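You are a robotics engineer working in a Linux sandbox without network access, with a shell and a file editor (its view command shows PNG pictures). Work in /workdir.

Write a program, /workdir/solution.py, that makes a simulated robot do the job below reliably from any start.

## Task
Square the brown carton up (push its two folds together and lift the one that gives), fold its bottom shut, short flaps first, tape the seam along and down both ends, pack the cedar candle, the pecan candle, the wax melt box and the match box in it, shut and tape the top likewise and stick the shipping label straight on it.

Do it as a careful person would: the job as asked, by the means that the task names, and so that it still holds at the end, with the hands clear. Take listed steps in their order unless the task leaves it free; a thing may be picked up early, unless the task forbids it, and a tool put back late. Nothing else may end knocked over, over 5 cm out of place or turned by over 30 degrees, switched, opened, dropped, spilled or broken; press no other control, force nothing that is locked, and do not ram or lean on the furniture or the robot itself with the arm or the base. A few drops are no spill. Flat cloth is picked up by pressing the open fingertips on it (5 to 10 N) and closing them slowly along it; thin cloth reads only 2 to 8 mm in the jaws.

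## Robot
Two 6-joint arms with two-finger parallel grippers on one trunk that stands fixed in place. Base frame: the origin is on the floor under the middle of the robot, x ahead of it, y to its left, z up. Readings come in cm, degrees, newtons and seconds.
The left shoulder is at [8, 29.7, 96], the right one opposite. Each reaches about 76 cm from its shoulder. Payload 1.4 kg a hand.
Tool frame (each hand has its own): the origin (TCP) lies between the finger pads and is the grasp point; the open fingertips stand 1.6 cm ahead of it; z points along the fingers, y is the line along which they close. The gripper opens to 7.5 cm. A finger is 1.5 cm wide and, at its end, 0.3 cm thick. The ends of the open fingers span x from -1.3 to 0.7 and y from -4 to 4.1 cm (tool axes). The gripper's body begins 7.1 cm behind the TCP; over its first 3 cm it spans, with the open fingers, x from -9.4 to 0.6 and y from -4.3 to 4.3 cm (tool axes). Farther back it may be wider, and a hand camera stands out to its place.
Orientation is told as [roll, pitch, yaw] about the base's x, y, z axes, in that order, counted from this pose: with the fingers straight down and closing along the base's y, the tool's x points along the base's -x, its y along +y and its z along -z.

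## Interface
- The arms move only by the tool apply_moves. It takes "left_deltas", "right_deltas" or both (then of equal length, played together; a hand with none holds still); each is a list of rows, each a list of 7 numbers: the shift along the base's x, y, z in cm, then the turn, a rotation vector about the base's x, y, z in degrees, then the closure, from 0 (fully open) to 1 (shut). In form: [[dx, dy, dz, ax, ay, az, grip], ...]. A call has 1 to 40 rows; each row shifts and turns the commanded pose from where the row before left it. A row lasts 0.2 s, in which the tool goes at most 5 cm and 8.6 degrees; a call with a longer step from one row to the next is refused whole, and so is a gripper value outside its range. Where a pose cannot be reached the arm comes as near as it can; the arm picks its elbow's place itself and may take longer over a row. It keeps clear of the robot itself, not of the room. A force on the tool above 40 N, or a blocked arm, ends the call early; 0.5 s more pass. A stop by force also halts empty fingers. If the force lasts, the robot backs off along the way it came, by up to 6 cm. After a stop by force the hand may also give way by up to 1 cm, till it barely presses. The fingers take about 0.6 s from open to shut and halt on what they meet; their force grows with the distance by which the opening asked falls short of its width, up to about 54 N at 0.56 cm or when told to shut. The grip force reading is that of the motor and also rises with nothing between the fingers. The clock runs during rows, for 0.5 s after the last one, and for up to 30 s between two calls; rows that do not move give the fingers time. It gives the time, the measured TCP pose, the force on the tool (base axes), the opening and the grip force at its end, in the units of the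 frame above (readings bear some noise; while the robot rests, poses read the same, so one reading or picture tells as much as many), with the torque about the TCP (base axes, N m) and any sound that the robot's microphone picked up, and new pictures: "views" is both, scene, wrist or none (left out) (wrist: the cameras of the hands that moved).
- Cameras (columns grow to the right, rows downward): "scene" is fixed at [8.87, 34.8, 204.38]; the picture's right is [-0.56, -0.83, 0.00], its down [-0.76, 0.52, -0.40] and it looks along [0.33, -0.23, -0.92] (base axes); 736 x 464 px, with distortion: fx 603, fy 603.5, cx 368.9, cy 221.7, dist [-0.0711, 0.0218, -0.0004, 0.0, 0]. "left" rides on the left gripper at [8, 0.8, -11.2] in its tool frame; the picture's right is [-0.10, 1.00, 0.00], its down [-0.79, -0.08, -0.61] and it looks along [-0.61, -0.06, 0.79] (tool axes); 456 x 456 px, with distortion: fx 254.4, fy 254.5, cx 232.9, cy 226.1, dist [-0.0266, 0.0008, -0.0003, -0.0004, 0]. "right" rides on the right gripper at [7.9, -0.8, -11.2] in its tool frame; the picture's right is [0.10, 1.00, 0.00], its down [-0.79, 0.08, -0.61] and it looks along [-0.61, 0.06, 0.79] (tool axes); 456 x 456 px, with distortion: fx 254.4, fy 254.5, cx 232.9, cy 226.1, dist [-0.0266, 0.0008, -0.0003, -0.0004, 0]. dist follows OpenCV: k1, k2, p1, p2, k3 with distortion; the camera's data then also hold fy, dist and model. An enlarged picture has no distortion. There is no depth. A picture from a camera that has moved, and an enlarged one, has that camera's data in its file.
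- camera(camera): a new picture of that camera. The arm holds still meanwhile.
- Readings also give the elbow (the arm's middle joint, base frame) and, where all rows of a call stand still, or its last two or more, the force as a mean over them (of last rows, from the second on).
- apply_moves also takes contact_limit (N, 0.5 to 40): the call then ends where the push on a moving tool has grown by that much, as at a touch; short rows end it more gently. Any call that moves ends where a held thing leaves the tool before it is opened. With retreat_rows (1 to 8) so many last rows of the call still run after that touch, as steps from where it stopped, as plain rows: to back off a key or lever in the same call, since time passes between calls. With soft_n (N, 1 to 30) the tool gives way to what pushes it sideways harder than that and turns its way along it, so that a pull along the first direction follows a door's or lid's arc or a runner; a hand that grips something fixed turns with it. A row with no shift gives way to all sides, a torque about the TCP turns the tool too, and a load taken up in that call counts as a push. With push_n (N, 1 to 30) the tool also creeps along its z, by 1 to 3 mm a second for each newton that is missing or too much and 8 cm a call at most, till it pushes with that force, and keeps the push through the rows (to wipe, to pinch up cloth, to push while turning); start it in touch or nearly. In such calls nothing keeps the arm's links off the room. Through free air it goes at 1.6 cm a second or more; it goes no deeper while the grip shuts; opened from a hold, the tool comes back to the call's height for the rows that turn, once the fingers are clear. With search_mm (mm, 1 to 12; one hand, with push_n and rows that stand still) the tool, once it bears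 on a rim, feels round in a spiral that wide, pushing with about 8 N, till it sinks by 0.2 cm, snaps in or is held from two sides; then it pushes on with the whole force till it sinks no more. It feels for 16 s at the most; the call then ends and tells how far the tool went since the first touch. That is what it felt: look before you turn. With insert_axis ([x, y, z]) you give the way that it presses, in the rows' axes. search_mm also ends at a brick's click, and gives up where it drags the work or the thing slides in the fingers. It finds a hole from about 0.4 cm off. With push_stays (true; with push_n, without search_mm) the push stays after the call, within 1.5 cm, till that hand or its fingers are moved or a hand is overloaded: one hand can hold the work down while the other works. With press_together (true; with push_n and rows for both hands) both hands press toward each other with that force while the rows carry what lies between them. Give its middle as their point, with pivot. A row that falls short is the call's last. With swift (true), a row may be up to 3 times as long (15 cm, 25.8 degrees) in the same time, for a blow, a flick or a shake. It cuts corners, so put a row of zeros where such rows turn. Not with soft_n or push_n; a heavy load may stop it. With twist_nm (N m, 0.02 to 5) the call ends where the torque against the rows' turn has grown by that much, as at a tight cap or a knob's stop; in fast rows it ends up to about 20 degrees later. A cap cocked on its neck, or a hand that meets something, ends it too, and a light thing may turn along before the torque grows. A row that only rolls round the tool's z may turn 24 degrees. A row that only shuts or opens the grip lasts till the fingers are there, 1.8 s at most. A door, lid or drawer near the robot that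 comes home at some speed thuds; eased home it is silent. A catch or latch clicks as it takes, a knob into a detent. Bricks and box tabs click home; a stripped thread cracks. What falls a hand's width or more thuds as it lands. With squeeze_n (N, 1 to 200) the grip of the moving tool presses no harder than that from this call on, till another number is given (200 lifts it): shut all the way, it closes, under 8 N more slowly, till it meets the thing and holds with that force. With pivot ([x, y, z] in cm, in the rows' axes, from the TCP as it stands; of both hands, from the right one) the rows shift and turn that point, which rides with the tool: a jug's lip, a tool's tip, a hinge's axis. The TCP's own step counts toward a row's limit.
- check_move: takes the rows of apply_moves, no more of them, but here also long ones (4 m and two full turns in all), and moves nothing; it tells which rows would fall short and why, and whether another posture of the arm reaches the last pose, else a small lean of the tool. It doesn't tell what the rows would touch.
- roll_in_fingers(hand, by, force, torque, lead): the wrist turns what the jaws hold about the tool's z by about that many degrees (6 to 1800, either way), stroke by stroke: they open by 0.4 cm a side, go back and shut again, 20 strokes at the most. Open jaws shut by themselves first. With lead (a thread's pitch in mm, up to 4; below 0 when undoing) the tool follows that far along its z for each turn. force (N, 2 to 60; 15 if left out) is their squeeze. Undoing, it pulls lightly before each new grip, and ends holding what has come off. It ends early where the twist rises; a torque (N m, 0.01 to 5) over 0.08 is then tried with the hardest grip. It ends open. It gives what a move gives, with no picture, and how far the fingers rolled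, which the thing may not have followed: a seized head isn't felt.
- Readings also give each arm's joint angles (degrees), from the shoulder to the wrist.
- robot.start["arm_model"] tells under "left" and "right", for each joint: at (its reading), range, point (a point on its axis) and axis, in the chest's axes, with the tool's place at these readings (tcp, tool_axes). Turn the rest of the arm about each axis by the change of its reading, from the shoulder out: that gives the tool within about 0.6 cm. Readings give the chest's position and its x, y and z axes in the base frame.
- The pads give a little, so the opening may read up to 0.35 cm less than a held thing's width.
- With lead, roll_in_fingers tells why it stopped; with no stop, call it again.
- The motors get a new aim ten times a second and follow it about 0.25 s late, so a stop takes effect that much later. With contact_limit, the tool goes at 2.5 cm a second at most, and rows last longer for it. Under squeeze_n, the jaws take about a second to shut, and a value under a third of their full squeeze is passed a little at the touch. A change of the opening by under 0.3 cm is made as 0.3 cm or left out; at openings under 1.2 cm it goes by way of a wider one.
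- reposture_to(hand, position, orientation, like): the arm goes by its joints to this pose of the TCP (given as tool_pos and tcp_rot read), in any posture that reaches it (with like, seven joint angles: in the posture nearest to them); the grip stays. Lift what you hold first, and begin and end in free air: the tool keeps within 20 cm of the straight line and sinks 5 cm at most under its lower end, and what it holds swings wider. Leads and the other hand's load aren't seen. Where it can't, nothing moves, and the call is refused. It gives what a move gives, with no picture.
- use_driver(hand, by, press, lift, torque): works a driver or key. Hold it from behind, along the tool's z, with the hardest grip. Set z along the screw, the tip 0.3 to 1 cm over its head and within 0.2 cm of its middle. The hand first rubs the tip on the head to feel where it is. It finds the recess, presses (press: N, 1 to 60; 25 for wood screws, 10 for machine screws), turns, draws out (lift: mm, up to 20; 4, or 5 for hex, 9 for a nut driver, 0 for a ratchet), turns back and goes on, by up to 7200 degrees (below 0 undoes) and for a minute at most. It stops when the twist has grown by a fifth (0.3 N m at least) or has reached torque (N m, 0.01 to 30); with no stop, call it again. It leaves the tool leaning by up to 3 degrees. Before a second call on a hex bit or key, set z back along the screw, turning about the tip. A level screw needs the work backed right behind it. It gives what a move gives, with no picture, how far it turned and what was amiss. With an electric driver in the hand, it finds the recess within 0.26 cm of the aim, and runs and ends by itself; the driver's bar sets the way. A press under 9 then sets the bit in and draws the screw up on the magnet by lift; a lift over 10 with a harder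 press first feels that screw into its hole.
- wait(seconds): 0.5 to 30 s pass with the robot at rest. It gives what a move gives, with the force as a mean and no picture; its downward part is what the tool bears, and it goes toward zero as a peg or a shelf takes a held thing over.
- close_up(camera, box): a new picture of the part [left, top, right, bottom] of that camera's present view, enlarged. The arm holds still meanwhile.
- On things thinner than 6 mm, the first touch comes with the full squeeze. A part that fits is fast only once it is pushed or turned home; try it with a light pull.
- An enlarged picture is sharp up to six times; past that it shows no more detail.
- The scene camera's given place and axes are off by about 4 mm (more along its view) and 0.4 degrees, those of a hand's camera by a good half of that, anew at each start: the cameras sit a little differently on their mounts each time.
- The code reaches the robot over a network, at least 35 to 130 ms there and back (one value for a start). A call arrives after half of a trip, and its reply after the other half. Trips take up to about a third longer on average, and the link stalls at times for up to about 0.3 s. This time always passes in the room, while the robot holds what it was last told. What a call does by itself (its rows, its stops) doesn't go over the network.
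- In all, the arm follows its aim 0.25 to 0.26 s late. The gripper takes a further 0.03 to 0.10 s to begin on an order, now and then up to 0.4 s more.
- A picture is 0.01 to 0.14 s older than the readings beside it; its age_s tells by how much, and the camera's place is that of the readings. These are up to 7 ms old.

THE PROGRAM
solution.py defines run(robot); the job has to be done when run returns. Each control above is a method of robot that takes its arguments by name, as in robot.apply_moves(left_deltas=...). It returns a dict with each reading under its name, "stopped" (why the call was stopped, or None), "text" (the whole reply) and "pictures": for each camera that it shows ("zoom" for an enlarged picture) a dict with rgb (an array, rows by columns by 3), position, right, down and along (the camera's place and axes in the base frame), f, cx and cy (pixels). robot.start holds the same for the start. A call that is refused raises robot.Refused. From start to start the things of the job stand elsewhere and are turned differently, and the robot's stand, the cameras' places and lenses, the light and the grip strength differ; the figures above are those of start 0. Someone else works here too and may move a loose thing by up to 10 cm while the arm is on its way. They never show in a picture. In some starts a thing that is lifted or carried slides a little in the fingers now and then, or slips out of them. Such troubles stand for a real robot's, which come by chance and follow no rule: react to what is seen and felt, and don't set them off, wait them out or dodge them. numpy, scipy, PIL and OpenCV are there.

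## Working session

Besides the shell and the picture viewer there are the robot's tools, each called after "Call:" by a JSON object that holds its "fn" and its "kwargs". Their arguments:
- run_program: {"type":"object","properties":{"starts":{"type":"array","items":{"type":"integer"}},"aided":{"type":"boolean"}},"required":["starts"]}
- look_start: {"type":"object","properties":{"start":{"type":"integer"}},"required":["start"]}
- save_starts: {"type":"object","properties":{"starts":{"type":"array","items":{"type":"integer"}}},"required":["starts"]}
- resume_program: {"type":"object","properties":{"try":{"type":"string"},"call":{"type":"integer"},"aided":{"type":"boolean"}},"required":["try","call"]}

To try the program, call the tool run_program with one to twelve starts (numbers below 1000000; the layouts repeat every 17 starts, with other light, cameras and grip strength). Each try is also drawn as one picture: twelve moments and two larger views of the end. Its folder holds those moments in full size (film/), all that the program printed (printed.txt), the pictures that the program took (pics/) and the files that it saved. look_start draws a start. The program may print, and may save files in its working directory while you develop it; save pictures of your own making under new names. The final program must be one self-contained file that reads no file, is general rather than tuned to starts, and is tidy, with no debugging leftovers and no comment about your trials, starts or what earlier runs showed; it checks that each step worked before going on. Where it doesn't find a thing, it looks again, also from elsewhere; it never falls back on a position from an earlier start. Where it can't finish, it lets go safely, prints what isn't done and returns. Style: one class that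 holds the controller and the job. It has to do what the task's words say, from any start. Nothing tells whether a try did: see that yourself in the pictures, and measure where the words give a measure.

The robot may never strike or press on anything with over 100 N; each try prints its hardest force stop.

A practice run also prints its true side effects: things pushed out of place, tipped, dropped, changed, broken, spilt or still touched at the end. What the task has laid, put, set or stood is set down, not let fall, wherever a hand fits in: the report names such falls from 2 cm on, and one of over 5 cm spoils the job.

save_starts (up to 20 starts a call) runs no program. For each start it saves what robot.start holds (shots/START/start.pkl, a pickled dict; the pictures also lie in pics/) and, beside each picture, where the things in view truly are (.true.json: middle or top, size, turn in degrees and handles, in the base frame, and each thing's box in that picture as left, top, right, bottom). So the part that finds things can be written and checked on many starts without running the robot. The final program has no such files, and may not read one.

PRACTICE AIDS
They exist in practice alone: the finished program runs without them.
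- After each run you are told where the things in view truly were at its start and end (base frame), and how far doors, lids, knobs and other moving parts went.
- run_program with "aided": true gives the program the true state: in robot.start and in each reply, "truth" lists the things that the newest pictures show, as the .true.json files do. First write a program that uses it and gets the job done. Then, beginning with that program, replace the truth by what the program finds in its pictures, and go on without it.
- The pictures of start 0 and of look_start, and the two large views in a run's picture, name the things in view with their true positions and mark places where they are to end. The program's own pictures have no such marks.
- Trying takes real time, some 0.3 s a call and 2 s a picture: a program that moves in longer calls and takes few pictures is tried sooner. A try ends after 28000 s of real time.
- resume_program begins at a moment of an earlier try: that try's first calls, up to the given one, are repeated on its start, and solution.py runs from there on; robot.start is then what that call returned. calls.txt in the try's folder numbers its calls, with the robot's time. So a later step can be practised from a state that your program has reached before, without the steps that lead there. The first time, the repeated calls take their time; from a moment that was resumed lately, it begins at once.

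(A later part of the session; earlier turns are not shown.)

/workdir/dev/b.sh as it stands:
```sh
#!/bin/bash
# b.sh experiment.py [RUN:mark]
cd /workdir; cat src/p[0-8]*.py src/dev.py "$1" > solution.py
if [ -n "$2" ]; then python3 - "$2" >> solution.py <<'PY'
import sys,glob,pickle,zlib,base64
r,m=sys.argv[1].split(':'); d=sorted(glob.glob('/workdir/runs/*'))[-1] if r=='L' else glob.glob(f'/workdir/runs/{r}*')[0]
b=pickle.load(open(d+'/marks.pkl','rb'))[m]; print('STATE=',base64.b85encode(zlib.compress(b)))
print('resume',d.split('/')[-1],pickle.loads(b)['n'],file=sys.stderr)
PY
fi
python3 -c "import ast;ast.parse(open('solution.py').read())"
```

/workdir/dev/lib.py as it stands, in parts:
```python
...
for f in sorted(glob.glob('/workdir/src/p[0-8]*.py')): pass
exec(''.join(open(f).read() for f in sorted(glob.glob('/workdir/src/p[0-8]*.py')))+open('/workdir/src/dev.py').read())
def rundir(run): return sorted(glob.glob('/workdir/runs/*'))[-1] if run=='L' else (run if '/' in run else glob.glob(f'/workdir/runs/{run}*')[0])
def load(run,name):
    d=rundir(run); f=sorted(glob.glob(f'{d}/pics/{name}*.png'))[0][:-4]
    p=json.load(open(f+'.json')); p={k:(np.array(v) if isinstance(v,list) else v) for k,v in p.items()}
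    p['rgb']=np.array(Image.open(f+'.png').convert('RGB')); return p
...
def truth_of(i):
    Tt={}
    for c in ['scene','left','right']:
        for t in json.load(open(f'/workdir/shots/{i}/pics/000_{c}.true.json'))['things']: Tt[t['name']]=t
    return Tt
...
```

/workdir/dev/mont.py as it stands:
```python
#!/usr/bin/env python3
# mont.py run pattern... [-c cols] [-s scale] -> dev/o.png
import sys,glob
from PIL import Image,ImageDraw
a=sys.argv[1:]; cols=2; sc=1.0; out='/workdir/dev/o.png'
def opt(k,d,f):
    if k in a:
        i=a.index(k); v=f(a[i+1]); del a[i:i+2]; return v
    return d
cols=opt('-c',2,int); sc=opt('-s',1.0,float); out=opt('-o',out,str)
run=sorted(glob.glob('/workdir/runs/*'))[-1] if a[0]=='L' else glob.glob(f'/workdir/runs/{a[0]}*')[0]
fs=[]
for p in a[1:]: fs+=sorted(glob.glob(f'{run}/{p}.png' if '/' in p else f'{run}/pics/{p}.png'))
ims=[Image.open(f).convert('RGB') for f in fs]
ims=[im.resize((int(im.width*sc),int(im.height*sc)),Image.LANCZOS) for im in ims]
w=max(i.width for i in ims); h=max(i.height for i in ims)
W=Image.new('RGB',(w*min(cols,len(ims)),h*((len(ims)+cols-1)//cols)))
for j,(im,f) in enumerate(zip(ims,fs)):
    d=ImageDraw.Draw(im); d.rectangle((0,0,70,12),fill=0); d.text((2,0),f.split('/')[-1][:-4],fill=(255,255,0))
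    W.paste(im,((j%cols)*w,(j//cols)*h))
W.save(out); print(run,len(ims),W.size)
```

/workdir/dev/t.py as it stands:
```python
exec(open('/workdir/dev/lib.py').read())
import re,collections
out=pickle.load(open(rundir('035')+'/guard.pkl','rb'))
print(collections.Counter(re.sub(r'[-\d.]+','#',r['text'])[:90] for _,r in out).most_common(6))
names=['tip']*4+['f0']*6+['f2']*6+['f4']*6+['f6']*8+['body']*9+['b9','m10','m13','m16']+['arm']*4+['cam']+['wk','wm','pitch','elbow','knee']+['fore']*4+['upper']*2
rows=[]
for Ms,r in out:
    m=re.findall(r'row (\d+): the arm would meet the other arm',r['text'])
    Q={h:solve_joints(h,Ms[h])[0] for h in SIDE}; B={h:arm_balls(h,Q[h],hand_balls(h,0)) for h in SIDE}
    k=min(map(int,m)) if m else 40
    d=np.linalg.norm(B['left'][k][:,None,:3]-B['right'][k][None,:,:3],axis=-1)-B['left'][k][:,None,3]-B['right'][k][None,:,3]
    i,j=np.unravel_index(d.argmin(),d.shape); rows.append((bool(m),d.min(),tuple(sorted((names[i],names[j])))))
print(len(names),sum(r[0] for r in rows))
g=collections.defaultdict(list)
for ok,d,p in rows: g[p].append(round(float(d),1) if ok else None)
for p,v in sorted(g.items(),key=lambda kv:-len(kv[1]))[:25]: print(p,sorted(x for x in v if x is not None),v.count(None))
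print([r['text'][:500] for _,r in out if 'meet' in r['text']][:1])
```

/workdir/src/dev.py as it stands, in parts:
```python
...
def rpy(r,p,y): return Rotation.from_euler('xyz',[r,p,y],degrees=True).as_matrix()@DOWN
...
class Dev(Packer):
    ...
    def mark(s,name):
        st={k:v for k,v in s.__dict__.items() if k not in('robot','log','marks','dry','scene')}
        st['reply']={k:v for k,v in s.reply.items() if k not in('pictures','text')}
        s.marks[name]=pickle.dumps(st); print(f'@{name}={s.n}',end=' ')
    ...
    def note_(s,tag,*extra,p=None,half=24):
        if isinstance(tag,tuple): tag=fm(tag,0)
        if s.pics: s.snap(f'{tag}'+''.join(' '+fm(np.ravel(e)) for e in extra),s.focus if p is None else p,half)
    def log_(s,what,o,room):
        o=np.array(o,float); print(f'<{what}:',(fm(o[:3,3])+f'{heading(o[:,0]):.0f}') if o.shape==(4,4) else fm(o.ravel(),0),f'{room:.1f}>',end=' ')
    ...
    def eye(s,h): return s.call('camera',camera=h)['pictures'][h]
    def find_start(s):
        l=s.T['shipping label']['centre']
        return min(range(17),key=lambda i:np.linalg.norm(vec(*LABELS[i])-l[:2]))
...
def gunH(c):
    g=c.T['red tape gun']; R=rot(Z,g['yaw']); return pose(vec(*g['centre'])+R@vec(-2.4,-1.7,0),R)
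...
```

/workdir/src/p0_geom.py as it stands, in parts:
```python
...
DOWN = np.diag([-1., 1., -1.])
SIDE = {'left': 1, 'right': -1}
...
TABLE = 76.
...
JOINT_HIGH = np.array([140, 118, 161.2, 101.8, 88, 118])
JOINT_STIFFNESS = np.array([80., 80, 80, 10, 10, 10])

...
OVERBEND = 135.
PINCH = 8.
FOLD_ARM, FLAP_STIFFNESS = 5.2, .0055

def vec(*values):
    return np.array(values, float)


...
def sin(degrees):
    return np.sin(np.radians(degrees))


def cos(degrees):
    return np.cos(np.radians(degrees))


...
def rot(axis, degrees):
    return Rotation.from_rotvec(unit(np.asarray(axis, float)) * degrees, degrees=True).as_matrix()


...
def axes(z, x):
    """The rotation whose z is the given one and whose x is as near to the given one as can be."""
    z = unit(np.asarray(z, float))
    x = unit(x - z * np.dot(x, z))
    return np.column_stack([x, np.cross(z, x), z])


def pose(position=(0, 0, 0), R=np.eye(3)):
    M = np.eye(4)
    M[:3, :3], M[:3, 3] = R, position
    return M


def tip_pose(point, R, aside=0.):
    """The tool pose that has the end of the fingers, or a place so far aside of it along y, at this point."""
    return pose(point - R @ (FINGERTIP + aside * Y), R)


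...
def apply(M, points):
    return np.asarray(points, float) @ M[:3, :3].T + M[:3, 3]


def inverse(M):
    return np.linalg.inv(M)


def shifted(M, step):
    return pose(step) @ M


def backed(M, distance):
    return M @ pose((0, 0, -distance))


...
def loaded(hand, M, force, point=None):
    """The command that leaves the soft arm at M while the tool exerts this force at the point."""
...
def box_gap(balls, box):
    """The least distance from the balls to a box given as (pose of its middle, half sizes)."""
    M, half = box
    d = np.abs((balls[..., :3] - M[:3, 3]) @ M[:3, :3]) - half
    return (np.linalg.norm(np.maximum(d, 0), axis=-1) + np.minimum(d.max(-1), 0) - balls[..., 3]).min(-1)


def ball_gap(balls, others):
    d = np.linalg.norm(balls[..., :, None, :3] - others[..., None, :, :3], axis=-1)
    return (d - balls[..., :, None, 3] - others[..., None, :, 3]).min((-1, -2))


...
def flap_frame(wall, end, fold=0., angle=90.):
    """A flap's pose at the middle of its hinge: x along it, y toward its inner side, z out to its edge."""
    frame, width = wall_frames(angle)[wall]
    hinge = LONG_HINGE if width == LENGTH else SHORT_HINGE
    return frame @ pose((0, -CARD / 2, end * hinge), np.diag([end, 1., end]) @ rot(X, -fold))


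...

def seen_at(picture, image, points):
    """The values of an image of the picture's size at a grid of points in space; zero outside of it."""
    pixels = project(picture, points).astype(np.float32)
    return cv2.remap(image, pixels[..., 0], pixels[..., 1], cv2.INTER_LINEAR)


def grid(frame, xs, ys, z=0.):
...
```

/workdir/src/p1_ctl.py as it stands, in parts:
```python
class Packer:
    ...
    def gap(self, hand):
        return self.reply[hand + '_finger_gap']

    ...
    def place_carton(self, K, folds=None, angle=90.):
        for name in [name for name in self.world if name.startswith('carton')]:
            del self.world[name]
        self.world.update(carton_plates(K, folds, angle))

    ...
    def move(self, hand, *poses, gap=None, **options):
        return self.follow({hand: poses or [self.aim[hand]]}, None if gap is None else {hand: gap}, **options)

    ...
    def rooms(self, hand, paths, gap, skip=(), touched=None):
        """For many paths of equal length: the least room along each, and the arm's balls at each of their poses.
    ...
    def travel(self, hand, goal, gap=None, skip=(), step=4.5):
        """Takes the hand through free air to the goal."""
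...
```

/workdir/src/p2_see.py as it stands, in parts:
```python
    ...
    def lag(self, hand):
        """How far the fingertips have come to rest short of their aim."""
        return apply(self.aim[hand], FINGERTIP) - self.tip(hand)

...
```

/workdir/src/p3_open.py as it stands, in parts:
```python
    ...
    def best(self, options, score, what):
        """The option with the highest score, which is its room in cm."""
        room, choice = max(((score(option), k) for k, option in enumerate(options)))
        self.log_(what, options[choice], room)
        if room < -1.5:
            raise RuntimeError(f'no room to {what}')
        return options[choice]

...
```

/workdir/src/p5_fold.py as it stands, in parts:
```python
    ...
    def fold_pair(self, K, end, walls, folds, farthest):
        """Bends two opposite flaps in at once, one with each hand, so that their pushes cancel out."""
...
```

Call:
{"fn": "run_program", "kwargs": {"starts": [5]}}

```text
start 5: the program ran to its end; ended at 242 s after 201 calls; force stops 0; side effects: none; picture: runs/036_start5/film.png
truly, at the start (base frame, cm): brown carton middle [46.2, 3.0, 76.2], turned -92.0 degrees; cedar candle middle [62.0, 29.4, 78.3], turned -91.0 degrees; brown carton inside top [41.7, 3.2, 83.6], turned -92.0 degrees; pecan candle middle [54.0, 20.6, 78.3], turned -91.0 degrees; wax melt box middle [62.0, 20.4, 77.8], turned -91.0 degrees; match box middle [54.0, 29.7, 77.5], turned -91.0 degrees; shipping label middle [49.3, -35.9, 83.5], turned -118.0 degrees; brown carton back bottom flap middle [36.8, -11.1, 77.1], turned to 0.0 degrees (shut 90.0, open 0.0); brown carton back wall middle [45.6, -11.5, 77.1], turned to 178.0 degrees (shut 90.0, open 0.0); brown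 carton front bottom flap middle [37.5, 3.4, 76.2], turned to 0.0 degrees (shut 90.0, open 0.0); brown carton left bottom flap middle [38.0, 6.6, 76.8], turned to 0.0 degrees (shut 90.0, open 0.0); brown carton left wall middle [46.3, 6.3, 76.8], turned to 2.0 degrees (shut 90.0, open 0.0); brown carton back top flap middle [54.3, -11.8, 77.1], turned to 0.0 degrees (shut 90.0, open 0.0); brown carton front top flap middle [55.0, 2.6, 76.2], turned to 0.0 degrees (shut 90.0, open 0.0); brown carton left top flap middle [54.7, 5.9, 76.8], turned to 0.0 degrees (shut 90.0, open 0.0); teal t-shirt middle [49.1, 63.9, 79.1], its own corners (two of the hem, then the upper outer ends) [[45.9, 62.8, 76.9], [48.5, 62.2, 76.1], [54.9, 55.3, 76.1], [46.4, 73.9, 76.2]], the middle of its top edge [53.4, 65.6, 76.2], 21% lying open
truly, at the end (base frame, cm): brown carton middle [46.2, 3.0, 76.2], turned -92.0 degrees; cedar candle middle [62.0, 29.4, 78.3], turned -91.0 degrees; brown carton inside top [41.7, 3.2, 83.6], turned -92.0 degrees; pecan candle middle [54.0, 20.6, 78.3], turned -91.0 degrees; wax melt box middle [62.0, 20.4, 77.8], turned -91.0 degrees; match box middle [54.0, 29.7, 77.5], turned -91.0 degrees; shipping label middle [49.3, -35.9, 83.5], turned -118.0 degrees; brown carton back bottom flap middle [36.8, -11.1, 77.1], turned to 0.0 degrees (shut 90.0, open 0.0); brown carton back wall middle [45.6, -11.5, 77.1], turned to 178.0 degrees (shut 90.0, open 0.0); brown carton front bottom flap middle [37.5, 3.4, 76.2], turned to 0.0 degrees (shut 90.0, open 0.0); brown carton left bottom flap middle [38.0, 6.6, 76.8], turned to 0.0 degrees (shut 90.0, open 0.0); brown carton left wall middle [46.3, 6.3, 76.8], turned to 2.0 degrees (shut 90.0, open 0.0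); brown carton back top flap middle [54.3, -11.8, 77.1], turned to 0.0 degrees (shut 90.0, open 0.0); brown carton front top flap middle [55.0, 2.6, 76.2], turned to 0.0 degrees (shut 90.0, open 0.0); brown carton left top flap middle [54.7, 5.9, 76.8], turned to 0.0 degrees (shut 90.0, open 0.0); teal t-shirt middle [49.1, 63.9, 79.1], its own corners (two of the hem, then the upper outer ends) [[45.9, 62.8, 76.9], [48.5, 62.2, 76.1], [54.9, 55.3, 76.1], [46.4, 73.9, 76.2]], the middle of its top edge [53.4, 65.6, 76.2], 21% lying open
truly, parts that move: brown carton back bottom flap turns from 90 (shut) to 0 (open) degrees: 0 at the start, 0 to 0 on the way, 0 at the end; brown carton back wall turns from 90 (shut) to 0 (open) degrees: 178 at the start, 178 to 178 on the way, 178 at the end; brown carton front bottom flap turns from 90 (shut) to 0 (open) degrees: 0 at the start, 0 to 0 on the way, 0 at the end; brown carton left bottom flap turns from 90 (shut) to 0 (open) degrees: 0 at the start, 0 to 0 on the way, 0 at the end; brown carton left wall turns from 90 (shut) to 0 (open) degrees: 2 at the start, 2 to 2 on the way, 2 at the end; brown carton back top flap turns from 90 (shut) to 0 (open) degrees: 0 at the start, 0 to 0 on the way, 0 at the end; brown carton front top flap turns from 90 (shut) to 0 (open) degrees: 0 at the start, 0 to 0 on the way, 0 at the end; brown carton left top flap turns from 90 (shut) to 0 (open) degrees: 0 at the start, 0 to 0 on the way, 0 at the end
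```

```bash
cd /workdir; sed -i "s/rundir('035')/rundir('036')/; \$d" dev/t.py; python3 dev/t.py | tail -24
```

```text
('pitch', 'wk') [-0.8, 0.0, 0.8, 0.8, 0.8, 0.9, 1.0, 1.0, 1.0, 1.1, 1.1, 1.2, 1.3, 1.3, 1.3, 1.3, 1.3, 1.3, 1.4, 1.4, 1.5, 1.5, 1.5, 1.5, 1.5, 1.5, 1.5, 1.6, 1.6, 1.6, 1.7, 1.7, 1.8, 2.3] 25
('f6', 'pitch') [0.0, 0.4, 0.4, 0.5, 0.5, 0.5, 0.5, 0.6, 0.6, 1.1, 1.2] 9
('f6', 'fore') [-0.8, -0.6, -0.4, -0.1, 0.2] 5
('body', 'pitch') [0.1, 0.1, 0.3, 0.4, 0.6] 5
('elbow', 'wk') [] 6
('body', 'fore') [-0.8, -0.8] 3
('pitch', 'tip') [0.3, 0.4] 1
('f2', 'pitch') [0.3, 0.4] 1
('body', 'm13') [1.2] 1
('body', 'elbow') [] 2
('elbow', 'pitch') [3.0] 1
('f6', 'wk') [0.9] 1
('cam', 'pitch') [0.0] 1
('cam', 'f2') [] 1
('cam', 'f4') [] 1
('cam', 'wk') [] 1
('body', 'm16') [] 1
('body', 'wk') [-0.2] 0
('m16', 'pitch') [] 1
('body', 'upper') [0.0] 0
('upper', 'wm') [] 1
('fore', 'pitch') [] 1
('f0', 'wm') [] 1
('body', 'wm') [] 1
```

```bash
cd /workdir; python3 - <<'E'
exec(open('/workdir/dev/lib.py').read())
for i in range(17):
    T=truth_of(i)
    if 'red tape gun' in T: print(i,T['red tape gun']); break
print(sorted(set(n for i in range(17) for n in truth_of(i))))
E
cat dev/e10.py; cat dev/e9.py; cat dev/s2.py | head -50
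```

```text
2 {'name': 'red tape gun', 'centre': [53.8, 44.3, 78.9], 'size': [30.7, 12.5, 5.8], 'yaw': 1.0, 'tilt': 0, 'foot_top_z': [76.0, 81.8], 'handles': [[44.5, 42.4, 78.9]], 'box': [416, 285, 471, 360]}
['brown carton', 'brown carton back bottom flap', 'brown carton back top flap', 'brown carton back wall', 'brown carton front bottom flap', 'brown carton front top flap', 'brown carton inside', 'brown carton left bottom flap', 'brown carton left top flap', 'brown carton left wall', 'brown carton right bottom flap', 'cedar candle', 'label feeder', 'match box', 'order tray', 'pecan candle', 'red tape gun', 'shipping label', 'teal t-shirt', 'wax melt box']
def experiment(c):
    C=pose((49,2,77.2),rot(Z,70)); G=G2(); del c.world['carton']
    def at(s,h,g,F=(0,0)):
        M=gunat(C@pose(R=rot(X,4)),s,h,g); return loaded('left',M@G,C[:3,0]*F[0]-Z*F[1],apply(M,ROLLER))
    def rep(tag):
        r=apply(inverse(C)@c.measured('left')@inverse(G),ROLLER); pic=c.snap('',(49,2,80),15,[])
        g=c.now.get('red tape gun') or c.T.get('red tape gun')
        print(c.n,tag,'roller',fm(r),'F',fm(C[:3,:3].T@c.force('left')),g['tilt'],[ (n,{k:v for k,v in t.items() if k not in('name','box')}) for n,t in c.now.items() if 'tape' in n and 'gun' not in n])
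    c.travel('right',pose((25,-42,98),rpy(0,-10,0)))
    c.move('left',at(-10,1.2,0),at(-10,1.2,0,(0,14)),step=.7,hold=5); rep('press')
    c.move('left',at(-3,1.2,0,(0,14)),step=.5,hold=2); rep('go')
    c.move('left',at(-3,1.2,38,(0,8)),step=.7,turn=3,hold=5); rep('tilt')
    c.move('left',at(4,1.2,38,(0,8)),step=.5,hold=2); rep('go')
    c.move('left',at(4,1.2,50,(0,8)),step=.7,turn=3,hold=5); rep('tilt')
    c.move('left',at(4,1.2,10,(0,8)),at(10,1.2,0,(0,8)),step=.7,turn=3,hold=2); rep('go')
    c.move('left',at(10,8,0),step=.7,hold=2); rep('up')
def experiment(c):
    c.world5(); c.world['carton']=(pose((46,-4,76.6)),vec(12.4,18,.7))
    c.world['shirt']=(pose((50,65,80)),vec(9,10,5))
    c.travel('right',pose((25,-35,98),rpy(0,-10,0)))
    H=pose((52.6,41.8,78.9))
    c.travel('left',backed(H@G1(),12),gap=4.5); c.eye('left')
    if not c.dry: H=gunH(c)
    print(c.T.get('red tape gun'))
    P=(48,44,80)
    c.move('left',backed(H@G1(),5),H@G1(),step=1.5); c.snap('at',P,16,['left']); c.eye('left')
    c.move('left',gap=0,hold=3); c.snap('grip',P,16,['left'])
    c.move('left',shifted(H@G1(),4*Z),step=1,hold=3); c.snap('lift',P,16,['left']); c.eye('left'); print(c.now.get('red tape gun'))
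    H2=pose((39,48,78.9),rot(Z,-30))
    c.move('left',shifted(H2@G1(),4*Z),step=1.5,turn=3); c.move('left',H2@G1(),step=1); c.snap('down',P,16,['left'])
    c.move('left',gap=4.5,hold=3); c.move('left',backed(H2@G1(),10)); c.eye('left'); c.snap('rel',P,16,['left'])
    if not c.dry: H2=gunH(c)
    c.world['gun']=(H2@pose((2.4,1.7,0)),vec(15.4,6.3,2.9))
    c.travel('left',backed(H2@G2(),10),gap=4.5); c.eye('left'); del c.world['gun']
    c.move('left',H2@G2(),step=1.5); c.snap('at2',P,16,['left']); c.eye('left')
    c.move('left',gap=0,hold=3); c.snap('grip',P,16,['left'])
    c.move('left',shifted(H2@G2(),vec(0,-2,14)),step=1.5,hold=3); c.snap('lift',(48,44,90),20,['left']); c.eye('left'); print(c.now.get('red tape gun'))
    pts=[(x,0,0,1.8) for x in (-12,-9,-6,-3)]+[(6.15,2.7,0,5.6),(2,0,0,3.5),(12,-1.5,0,3.3),(16,-3,1.6,1.6),(16,-3,-1.6,1.6)]
    c.load['left']=np.array([[*apply(inverse(G2()),p[:3]),p[3]] for p in pts])
    C=pose((50,-3,77.2),rot(Z,70))
    c.travel('left',gunat(C,-8,10,0)@G2()); c.move('left',hold=3); c.snap('over',(48,-10,95),24,['left']); c.eye('left'); print(c.now.get('red tape gun'))
exec(open('/workdir/dev/lib.py').read())
ROLLER=vec(16.55,-3.3,0)
def gun(C,s,h,g):
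    # C: x travel, z up, origin top centre
    R=np.column_stack([vec(sin(g),0,-cos(g)),vec(-cos(g),0,-sin(g)),vec(0,1,0)])
    return C@pose(vec(s,0,h)-R@ROLLER,R)
print(np.linalg.det(gun(np.eye(4),0,0,0)[:3,:3]))
for g0 in (15,45):
  print('first wall',g0)
  way=[(-14,-5,g0),(-12,-5,g0),(-12,0,g0),(-10.8,1.2,min(g0,20)),(-6,1.2,0),(0,1.2,-25),(10.8,1.2,-45),(12,0,-50),(12,-5,-50),(14,-6,-20)]
  for phi in (0,20,35):
    G=pose((-1.5,0,0),axes(vec(sin(phi),0,-cos(phi)),X))
    for top in (93.5,86.2):
        print(' phi',phi,'top',top)
        for x in (35,40,45,50):
            o=f'  x{x}: '
            for az in (-15,0,15,30,45,60,75,90,105):
                best=[]
                for y in (-15,-10,-5,0,5,10):
                    C=pose((x,y,top),rot(Z,az)); P=densified([gun(C,*w)@G for w in way])
                    q,m=solve_joints('left',P); b=arm_balls('left',q,hand_balls('left',2))
                    pl=box_gap(b,(pose((4.5,0,87.8)),vec(12.5,42.5,2.5))).min()
                    best.append((min(m.min(),pl*4),y))
                m,y=max(best); o+=f'{az}:{m:.0f}@{y} ' if m>0 else ''
            print(o)
```

View /workdir/dev/gun.png

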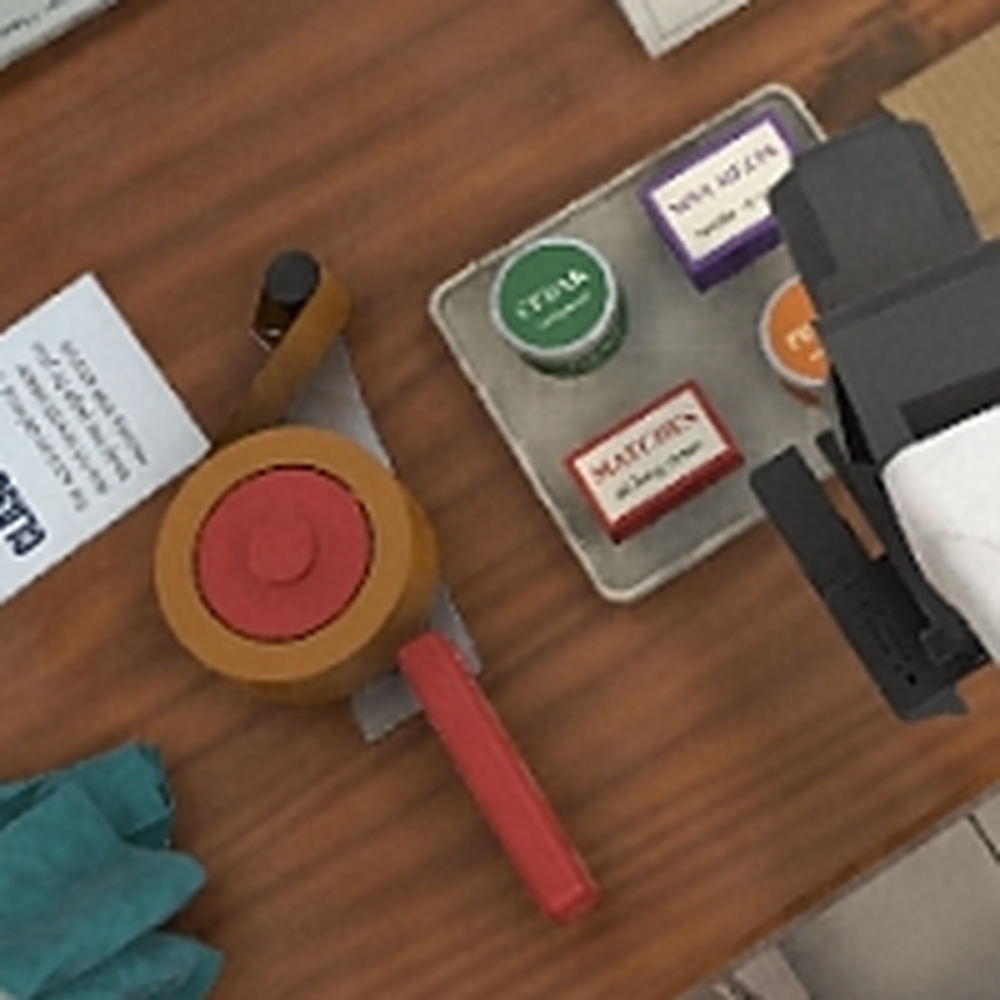

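View /workdir/dev/board.png

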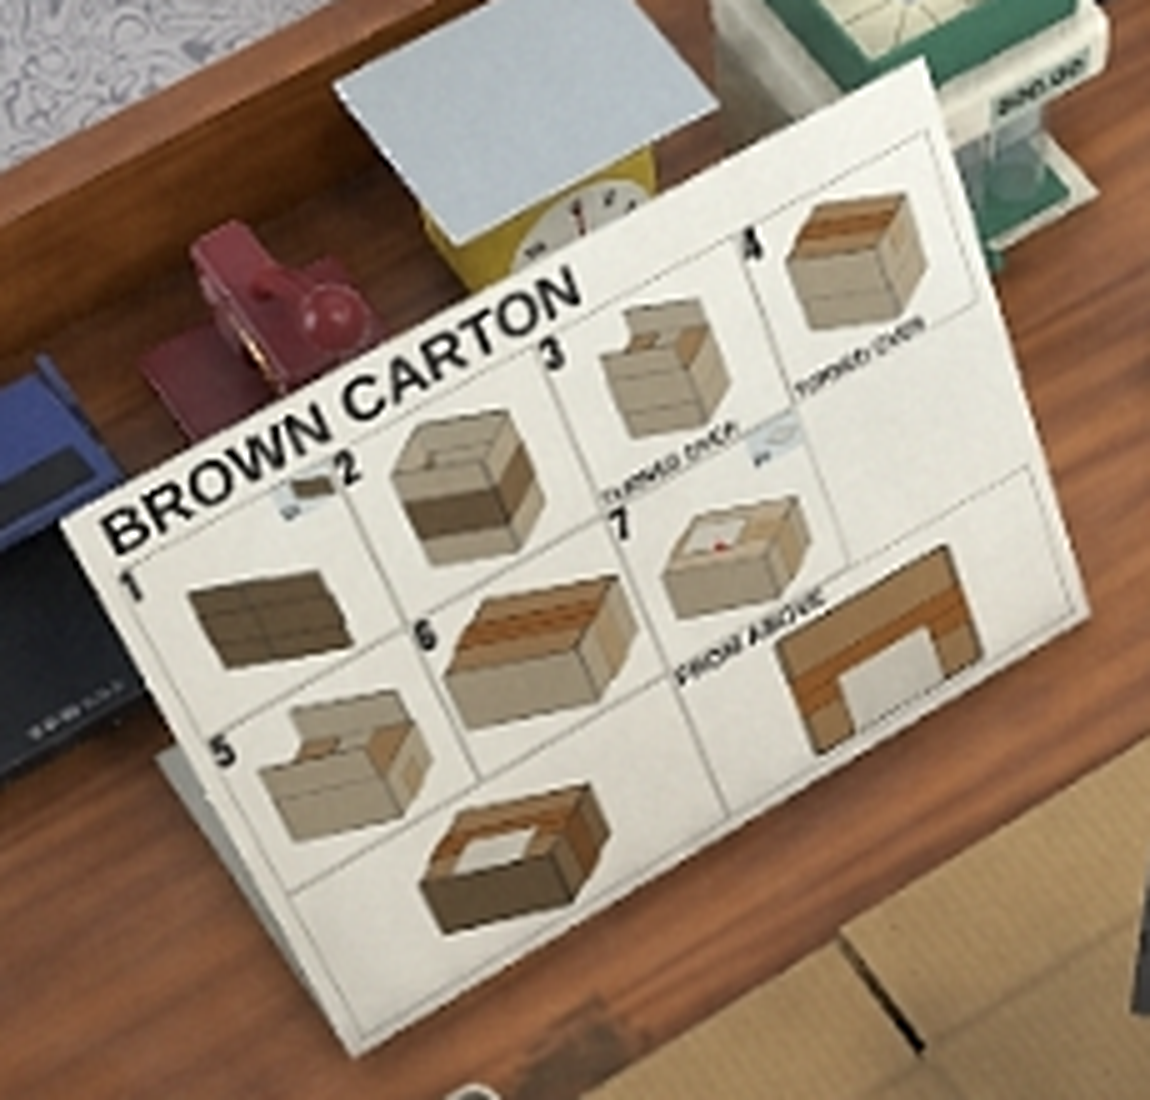

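```bash
cd /workdir; python3 - <<'E'
s=open('src/p0_geom.py').read()
s=s.replace('''def ball_gap(balls, others):
    d = np.linalg.norm(balls[..., :, None, :3] - others[..., None, :, :3], axis=-1)
    return (d - balls[..., :, None, 3] - others[..., None, :, 3]).min((-1, -2))
''','''def arm_gap(balls, others):
    """The least distance between two arms, less what the robot itself keeps free round their links."""
    r, s = (b[..., 3] + np.r_[np.zeros(b.shape[-2] - len(LINK_GUARD)), LINK_GUARD] for b in (balls, others))
    d = np.linalg.norm(balls[..., :, None, :3] - others[..., None, :, :3], axis=-1)
    return (d - r[..., :, None] - s[..., None, :]).min((-1, -2))
''')
s=s.replace("JOINT_STIFFNESS =","LINK_GUARD = np.array([.6, .3, 1.1, 2.9, 1, 0, 0, 0, 0, 1.5, 1])\nJOINT_STIFFNESS =",1)
s=s.replace('''

def vec(*values):''','''
# The tape gun. Its frame has its origin at the head end of the handle, x toward the head and z along the roll's axis.
GUN_HEIGHT, GUN_WEIGHT = 2.9, 5.
GUN_CENTRE, ROLLER, ROLLER_RADIUS = np.array([4., 1, 0]), np.array([16.55, -3.3, 0]), 1.2
GUN_BALLS = np.array([(x, 0, 0, 1.7) for x in (-11.5, -9, -6.5, -4, -1.5)]
                     + [(6.15 + 2.7 * np.cos(a), 2.7 + 2.7 * np.sin(a), 0, 3.1) for a in np.arange(8) * np.pi / 4]
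                     + [(x, y, z, 1.3) for x, y in ((1, -1.3), (8, -2), (13, -2), (16.5, -3.3)) for z in (-1.7, 1.7)])


def vec(*values):''',1)
s+='''

def gun_grip(tilt, along, facing):
    """The tool's pose in the gun's frame: tilted toward the head, its camera on that side (facing 1) or behind (-1)."""
    return pose((along, 0, 0), axes(vec(sin(tilt), 0, -cos(tilt)), facing * X))


def gun_on(seam, along, height, lean):
    """The gun's pose with its roller at this place over the seam, the handle leaning back by so many degrees."""
    R = np.column_stack([vec(sin(lean), 0, -cos(lean)), vec(-cos(lean), 0, -sin(lean)), Y])
    return seam @ pose(vec(along, 0, height) - R @ ROLLER, R)


def moved_balls(M, balls):
    return np.c_[apply(M, balls[:, :3]), balls[:, 3]]
'''
s=s.replace("\n\n\n\n\ndef seen_at","\n\n\ndef seen_at")
open('src/p0_geom.py','w').write(s)
E
sed -i 's/ball_gap/arm_gap/g' src/p1_ctl.py dev/dry.py
cat > src/p6_gun.py <<'E'

    # ---- handling the tape gun

    def place_gun(self, H):
        self.gun = H
        self.world['gun head'] = (H @ pose((8.5, 1.7, 0)), vec(9.3, 6.3, GUN_HEIGHT))
        self.world['gun handle'] = (H @ pose((-6.5, 0, 0)), vec(6.5, 1.3, 1.5))

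    def take_gun(self, grip):
        self.travel('left', backed(self.gun @ grip, 9), gap=4.5)
        self.place_gun(self.look_at_gun())
        at = self.gun @ grip
        self.move('left', backed(at, 4), step=1.5)
        self.move('left', shifted(at, self.lag('left')), step=1.5)
        self.move('left', gap=0, hold=3, squeeze_n=200)
        if not 1.6 < self.gap('left') < 3 and not self.dry:
            raise RuntimeError('the gun is not in the hand')
        del self.world['gun head'], self.world['gun handle']
        self.grip = grip
        self.weight['left'] = (GUN_WEIGHT, apply(inverse(grip), GUN_CENTRE))
        self.load['left'] = moved_balls(inverse(grip), GUN_BALLS)
        self.move('left', shifted(at, 7 * Z), step=1.2)

    def lay_gun(self, H):
        at = H @ self.grip
        self.travel('left', shifted(at, 7 * Z))
        self.move('left', shifted(at, 2 * Z), step=1.5)
        at = shifted(at, self.lag('left') * (1, 1, 0))
        self.move('left', at, step=.7)
        self.weight['left'] = (0., np.zeros(3))
        self.move('left', at, step=.7)
        self.move('left', gap=4.5, hold=3)
        self.load['left'] = np.zeros((0, 4))
        self.move('left', backed(at, 9))
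        self.place_gun(H)

    def gun_rest(self):
        """A place near the table's edge where the gun lies so that either grip reaches it."""
        def room(H):
            balls = moved_balls(H, GUN_BALLS)
            clear = min(box_gap(balls, box) for name, box in self.world.items() if not name.startswith(('table', 'gun')))
            hands = [self.room('left', [backed(H @ grip, 9), H @ grip, shifted(H @ grip, 7 * Z)], 4.5, ('arm', 'gun', 'table'))
                     for grip in (CARRY_GRIP, WORK_GRIP)]
            return min(2, clear, *hands) + .02 * H[0, 3]
        y = self.gun[1, 3]
        return self.best([pose((self.edge + x, y + aside, TABLE + GUN_HEIGHT), rot(Z, yaw)) for x in (2, 4, 7, 10)
                          for aside in (0, 2, 4, 6, 8) for yaw in (-15, -22, -29, -36, -43)], room, 'lay the gun down')
E
cat >> src/p0_geom.py <<'E'


CARRY_GRIP, WORK_GRIP = gun_grip(12, -3.5, -1), gun_grip(22, -1.5, 1)
E
python3 - <<'E'
s=open('/workdir/src/dev.py').read()
s=s.replace("ROLLER=vec(16.55,-3.3,0)\n","")
s=s.replace("    def find_start(s):","""    def look_at_gun(s):
        if s.dry: return s.gun
        s.eye('left'); return gunH(s)
    def find_start(s):""")
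open('/workdir/src/dev.py','w').write(s)
E
cat > dev/e16.py <<'E'
def experiment(c):
    K=c.K(); c.focus=(48,-5,94)
    folds={('left',-1):77,('right',-1):72}
    c.place_carton(K,folds); c.fold_pair(K,-1,('front','back'),{('left',-1):90,('right',-1):90},96); c.mark('long')
    c.place_carton(K,{**folds,('front',-1):50,('back',-1):50})
    c.travel('right',pose((25,-35,98),rpy(0,0,0)))
    c.note_('look')
    del c.world['gun']; c.place_gun(pose((52.6,41.8,78.9))); c.home=c.gun
    rest=c.gun_rest()
    c.take_gun(CARRY_GRIP); c.lay_gun(rest); c.take_gun(WORK_GRIP); c.note_('gun',p=(45,45,85)); c.mark('gun')
E
dev/b.sh dev/e16.py 033:short && time python3 dev/dry.py 5 -v | cut -c1-250
```

```text
<fold: [0 45 30 15 90 0 -25 15 30 90] 0.5> #63 26.18181818181818 |l [43.0 -4.0 98.1] F[-1 0 -1] |r [49.4 -5.6 95.9] F[3 0 -1] lb=77 rb=72 w=92 K[47.3 -5.1 88.4] x84/0.00 z[0.00 0.00 -1.00]
#65 61.090909090909086 |l [43.9 -3.6 93.7] F[-1 0 -1] |r [47.0 -6.1 93.5] F[3 0 -1] lb=77 rb=72 w=92 K[47.3 -5.1 88.4] x84/0.00 z[0.00 0.00 -1.00]
#67 96.0 |l [42.6 -3.3 89.5] F[-1 0 -1] |r [49.0 -6.4 91.0] F[3 0 -1] lb=77 rb=72 w=92 K[47.3 -5.1 88.4] x84/0.00 z[0.00 0.00 -1.00]
@bent=67 #69 48.0 |l [43.5 -4.7 97.2] F[-1 0 -1] |r [51.3 -5.5 97.5] F[3 0 -1] lb=77 rb=72 w=92 K[47.3 -5.1 88.4] x84/0.00 z[0.00 0.00 -1.00]
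#71 off |l [39.8 -2.8 101.5] F[-1 0 -1] |r [49.4 -8.3 102.4] F[3 0 -1] lb=77 rb=72 w=92 K[47.3 -5.1 88.4] x84/0.00 z[0.00 0.00 -1.00]
@long=71 #73 look |l [39.8 -2.8 101.5] F[-1 0 -1] |r [25.0 -35.0 96.4] F[3 0 -1] lb=77 rb=72 w=92 K[47.3 -5.1 88.4] x84/0.00 z[0.00 0.00 -1.00]
<lay the gun down: [37.0 49.8 78.9]-43 2.4> #90 gun |l [36.2 50.4 84.3] F[-1 0 -1] |r [25.0 -35.0 96.4] F[3 0 -1] lb=77 rb=72 w=92 K[47.3 -5.1 88.4] x84/0.00 z[0.00 0.00 -1.00]
@gun=90 61:r:carton back -1=-0.5 l:carton front -1=-0.7 | 64:l:carton front -1=-0.8 arms=0.2 | 66:l:carton front -1=-0.9 arms=0.3 l:carton front=-0.2 r:carton back -1=0.4 | 68:l:carton front=0.0 l:carton front -1=-1.1 arms=1.1 | 70:l:carton front -1=resume 033_start5 57

real	0m8.522s
user	0m8.295s
sys	0m0.133s
```

Call:
{"fn": "resume_program", "kwargs": {"try": "033_start5", "call": 57, "aided": true}}

```text
start 5: the program ran to its end; ended at 173 s after 35 calls; force stops 0; side effects: order gun is still touched; picture: runs/037_start5/film.png
truly, at the start (base frame, cm): brown carton middle [46.2, 3.0, 76.2], turned -92.0 degrees; cedar candle middle [62.0, 29.4, 78.3], turned -91.0 degrees; brown carton inside top [41.7, 3.2, 83.6], turned -92.0 degrees; pecan candle middle [54.0, 20.6, 78.3], turned -91.0 degrees; wax melt box middle [62.0, 20.4, 77.8], turned -91.0 degrees; match box middle [54.0, 29.7, 77.5], turned -91.0 degrees; shipping label middle [49.3, -35.9, 83.5], turned -118.0 degrees; brown carton back bottom flap middle [36.8, -11.1, 77.1], turned to 0.0 degrees (shut 90.0, open 0.0); brown carton back wall middle [45.6, -11.5, 77.1], turned to 178.0 degrees (shut 90.0, open 0.0); brown carton front bottom flap middle [37.5, 3.4, 76.2], turned to 0.0 degrees (shut 90.0, open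 0.0); brown carton left bottom flap middle [38.0, 6.6, 76.8], turned to 0.0 degrees (shut 90.0, open 0.0); brown carton left wall middle [46.3, 6.3, 76.8], turned to 2.0 degrees (shut 90.0, open 0.0); brown carton back top flap middle [54.3, -11.8, 77.1], turned to 0.0 degrees (shut 90.0, open 0.0); brown carton front top flap middle [55.0, 2.6, 76.2], turned to 0.0 degrees (shut 90.0, open 0.0); brown carton left top flap middle [54.7, 5.9, 76.8], turned to 0.0 degrees (shut 90.0, open 0.0); teal t-shirt middle [49.1, 63.9, 79.1], its own corners (two of the hem, then the upper outer ends) [[45.9, 62.8, 76.9], [48.5, 62.2, 76.1], [54.9, 55.3, 76.1], [46.4, 73.9, 76.2]], the middle of its top edge [53.4, 65.6, 76.2], 21% lying open
truly, at the end (base frame, cm): brown carton middle [38.5, -4.2, 88.4], turned -152.0 degrees; cedar candle middle [62.0, 29.4, 78.3], turned -91.0 degrees; brown carton inside top [42.0, -10.8, 92.9], turned -152.0 degrees; pecan candle middle [54.0, 20.6, 78.3], turned -91.0 degrees; wax melt box middle [62.0, 20.4, 77.8], turned -91.0 degrees; match box middle [54.0, 29.7, 77.5], turned -91.0 degrees; shipping label middle [49.3, -35.9, 83.5], turned -118.0 degrees; red tape gun middle [39.1, 48.1, 84.9], turned -46.0 degrees; teal t-shirt middle [49.1, 63.9, 79.1], its own corners (two of the hem, then the upper outer ends) [[45.9, 62.8, 76.9], [48.5, 62.2, 76.1], [54.9, 55.3, 76.1], [46.4, 73.9, 76.2]], the middle of its top edge [53.4, 65.6, 76.2], 21% lying open; brown carton right wall middle [32.4, -15.9, 88.4], turned to 88.3 degrees (shut 90.0, open 0.0); brown carton right bottom flap middle [35.5, -14.3, 94.2], turned to 71.6 degrees (shut 90.0, open 0.0); brown carton back bottom flap middle [45.1, -17.5, 97.2], turned to 1.1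 degrees (shut 90.0, open 0.0); brown carton right top flap middle [32.4, -15.9, 80.0], turned to -0.0 degrees (shut 90.0, open 0.0); brown carton back wall middle [45.1, -17.6, 88.4], turned to 91.7 degrees (shut 90.0, open 0.0); top left desk drawer middle [50.5, 59.6, 59.5], slid to 0.0 (shut 0.0, open 29.7); brown carton back top flap middle [45.1, -17.5, 79.6], turned to 1.4 degrees (shut 90.0, open 0.0)
truly, parts that move: brown carton back bottom flap turns from 90 (shut) to 0 (open) degrees: 0 at the start, -1 to 10.8 on the way, 1.1 at the end; brown carton back wall turns from 90 (shut) to 0 (open) degrees: 178 at the start, 87.8 to 178 on the way, 91.7 at the end; brown carton front bottom flap turns from 90 (shut) to 0 (open) degrees: 0 at the start, -1.3 to 7.8 on the way, 1.4 at the end; brown carton left bottom flap turns from 90 (shut) to 0 (open) degrees: 0 at the start, 0 to 77.2 on the way, 76.1 at the end; brown carton left wall turns from 90 (shut) to 0 (open) degrees: 2 at the start, 2 to 92.2 on the way, 88.3 at the end; brown carton back top flap turns from 90 (shut) to 0 (open) degrees: 0 at the start, 0 to 1.4 on the way, 1.4 at the end; brown carton front top flap turns from 90 (shut) to 0 (open) degrees: 0 at the start, -3.3 to 0.2 on the way, -0 at the end; brown carton left top flap turns from 90 (shut) to 0 (open) degrees: 0 at the start, 0 to 0 on the way, -0 at the end
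<fold: [0 45 30 15 90 0 -25 15 30 90] 0.5> #63 26.18181818181818 |l [40.4 -4.5 97.9] F[-10 3 3] |r [55.0 -6.6 98.3] F[12 -1 2] bb=11 fb=8 lb=77 rb=72 w=90 K[47.3 -5.5 88.5] x84/-0.00 z[0.01 0.00 -1.00]
#65 61.090909090909086 |l [40.1 -4.6 94.6] F[-13 4 6] |r [54.8 -6.8 98.5] F[7 -2 3] bb=11 fb=6 ft=-3 lb=77 rb=72 w=90 K[47.6 -5.6 88.7] x82/0.00 z[0.04 0.00 -1.00]
#67 96.0 |l [40.6 -4.0 89.9] F[-7 2 1] |r [55.2 -6.7 98.0] F[1 -5 11] bb=11 fb=4 ft=-3 lb=77 rb=73 w=90 K[48.0 -5.7 88.4] x82/0.00 z[0.00 0.00 -1.00]
@bent=67 #69 48.0 |l [40.9 -3.8 93.0] F[-2 -1 -2] |r [54.9 -5.9 100.1] F[7 0 4] bb=11 lb=77 rb=73 w=90 K[48.9 -5.1 89.4] x82/0.00 z[0.15 0.02 -0.99]
#71 off |l [38.6 -2.3 99.0] F[-1 0 -2] |r [51.5 -9.0 102.5] F[3 1 -1] bb=9 fb=5 lb=76 rb=72 w=90 K[47.2 -5.9 91.7] x66/0.10 z[0.24 0.00 -0.97]
@long=71 #73 look |l [39.6 -2.8 99.9] F[1 -1 -1] |r [25.4 -34.7 96.3] F[2 0 1] lb=76 rb=72 w=88 K[41.8 -10.9 88.4] x28/0.00 z[0.00 0.00 -1.00]
<lay the gun down: [37.0 49.8 78.9]-43 2.4> #92 gun |l [35.8 49.4 83.7] F[0 -1 -5] g2.2 |r [25.4 -34.7 96.3] F[2 0 1] rb=72 w=88 K[41.8 -10.9 88.4] x28/-0.00 z[0.00 0.00 -1.00] gun[39.1 48.1 84.9]y-46t1
@gun=92
```

```bash
cd /workdir; python3 dev/mont.py 037 '*zoom*' -c 4 -s 0.33; cat >> src/p5_fold.py <<'E'

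    def creasing_pose(self, K, end, wall, style, depth, middle):
        """The pose of a hand astride a wall. Style: the place along the wall, the lean along it, the roll."""
        along, lean, roll = style
        hinge = K @ flap_frame(wall, end)
        return hinge @ tip_pose(vec(along, middle, -depth), rot(Y, lean) @ DOWN @ rot(Z, roll))

    def crease(self, K, end, wall, gap, hold=3):
        """Pinches a half-folded flap against the inside of its wall, so that it springs back no farther than level."""
        styles = list(itertools.product(np.arange(-4, 5), np.arange(-35, 36, 5), (0, 180)))
        stages = (-7, 1.6), (-3, 1.6), (CREASE_DEPTH, 1.6), (CREASE_DEPTH, .4)
        paths = [[self.creasing_pose(K, end, wall, style, *stage) for stage in stages] for style in styles]
        skip = ('carton left', 'carton right')
        scores = {hand: np.minimum(self.rooms(hand, paths, 4, skip)[0], 2) - np.abs(styles) @ (.03, .01, 0) for hand in SIDE}
        hand = max(SIDE, key=lambda hand: scores[hand].max() + .3 * SIDE[hand] * np.sign(paths[0][0][1, 3] - K[1, 3]))
        above, near, down, pinched = paths[scores[hand].argmax()]
        self.log_(hand, styles[scores[hand].argmax()], scores[hand].max())
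        self.travel(hand, above, gap=6)
        self.move(hand, near, step=1.5)
        lag = self.lag(hand)
        self.move(hand, loaded(hand, shifted(down, lag), -5 * Z), step=.8)
        self.note_('astride')
        self.move(hand, loaded(hand, shifted(pinched, lag), -5 * Z), gap=gap, step=.3, hold=hold, squeeze_n=25)
        self.note_('pinched')
        self.move(hand, shifted(down, lag), gap=6, step=.4)
        self.move(hand, above, step=1.5)
        self.note_('creased')
E
sed -i 's/^PINCH = 8./PINCH = 8.\nCREASE_DEPTH = 3.2/' src/p0_geom.py
cat > dev/e18.py <<'E'
def experiment(c):
    K=c.K(); c.focus=(48,-5,94)
    folds={('left',-1):77,('right',-1):72}
    c.place_carton(K,folds)
    c.travel('left',pose((25,35,105),rpy(0,-10,0)))
    for g in (2.0,1.3): c.crease(c.K(),-1,'right',g)
    c.travel('right',pose((25,-35,105),rpy(0,-10,0)))
    c.crease(c.K(),-1,'left',2.0,hold=70)
    c.crease(c.K(),-1,'left',1.0)
    c.mark('creased')
E
dev/b.sh dev/e18.py 033:short && time python3 dev/dry.py 5 -v | cut -c1-150 | grep -v '^#'
```

```text
/workdir/runs/037_start5 8 (968, 304)
<right: [-4 -10 0] 0.6> #63 astride |l [25.3 35.0 103.4] F[-1 0 -1] |r [41.8 -14.0 88.6] F[3 0 -1] g6.0 lb=77 rb=72 w=92 K[47.3 -5.1 88.4] x84/0.00 z[
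<right: [-4 -10 0] 0.6> #72 astride |l [25.3 35.0 103.4] F[-1 0 -1] |r [41.8 -14.0 88.6] F[3 0 -1] g6.0 lb=77 rb=72 w=92 K[47.3 -5.1 88.4] x84/0.00 z[
<left: [3 20 180] 0.1> #82 astride |l [44.2 4.9 88.1] F[-1 0 -1] g6.0 |r [25.3 -35.0 103.4] F[3 0 -1] g6.0 lb=77 rb=72 w=92 K[47.3 -5.1 88.4] x84/0.00
<left: [3 20 180] 0.1> #92 astride |l [44.2 4.9 88.1] F[-1 0 -1] g6.0 |r [25.3 -35.0 103.4] F[3 0 -1] g6.0 lb=77 rb=72 w=92 K[47.3 -5.1 88.4] x84/0.00
@creased=97 58:l:j3=3.6 | 59:r:j3=3.1 | 61:r:carton right -1=-1.1 r:carton front -1=-0.0 | 64:r:carton front -1=-0.0 r:carton right=-0.3 r:carton righresume 033_start5 57

real	0m1.601s
user	0m1.518s
sys	0m0.115s
```

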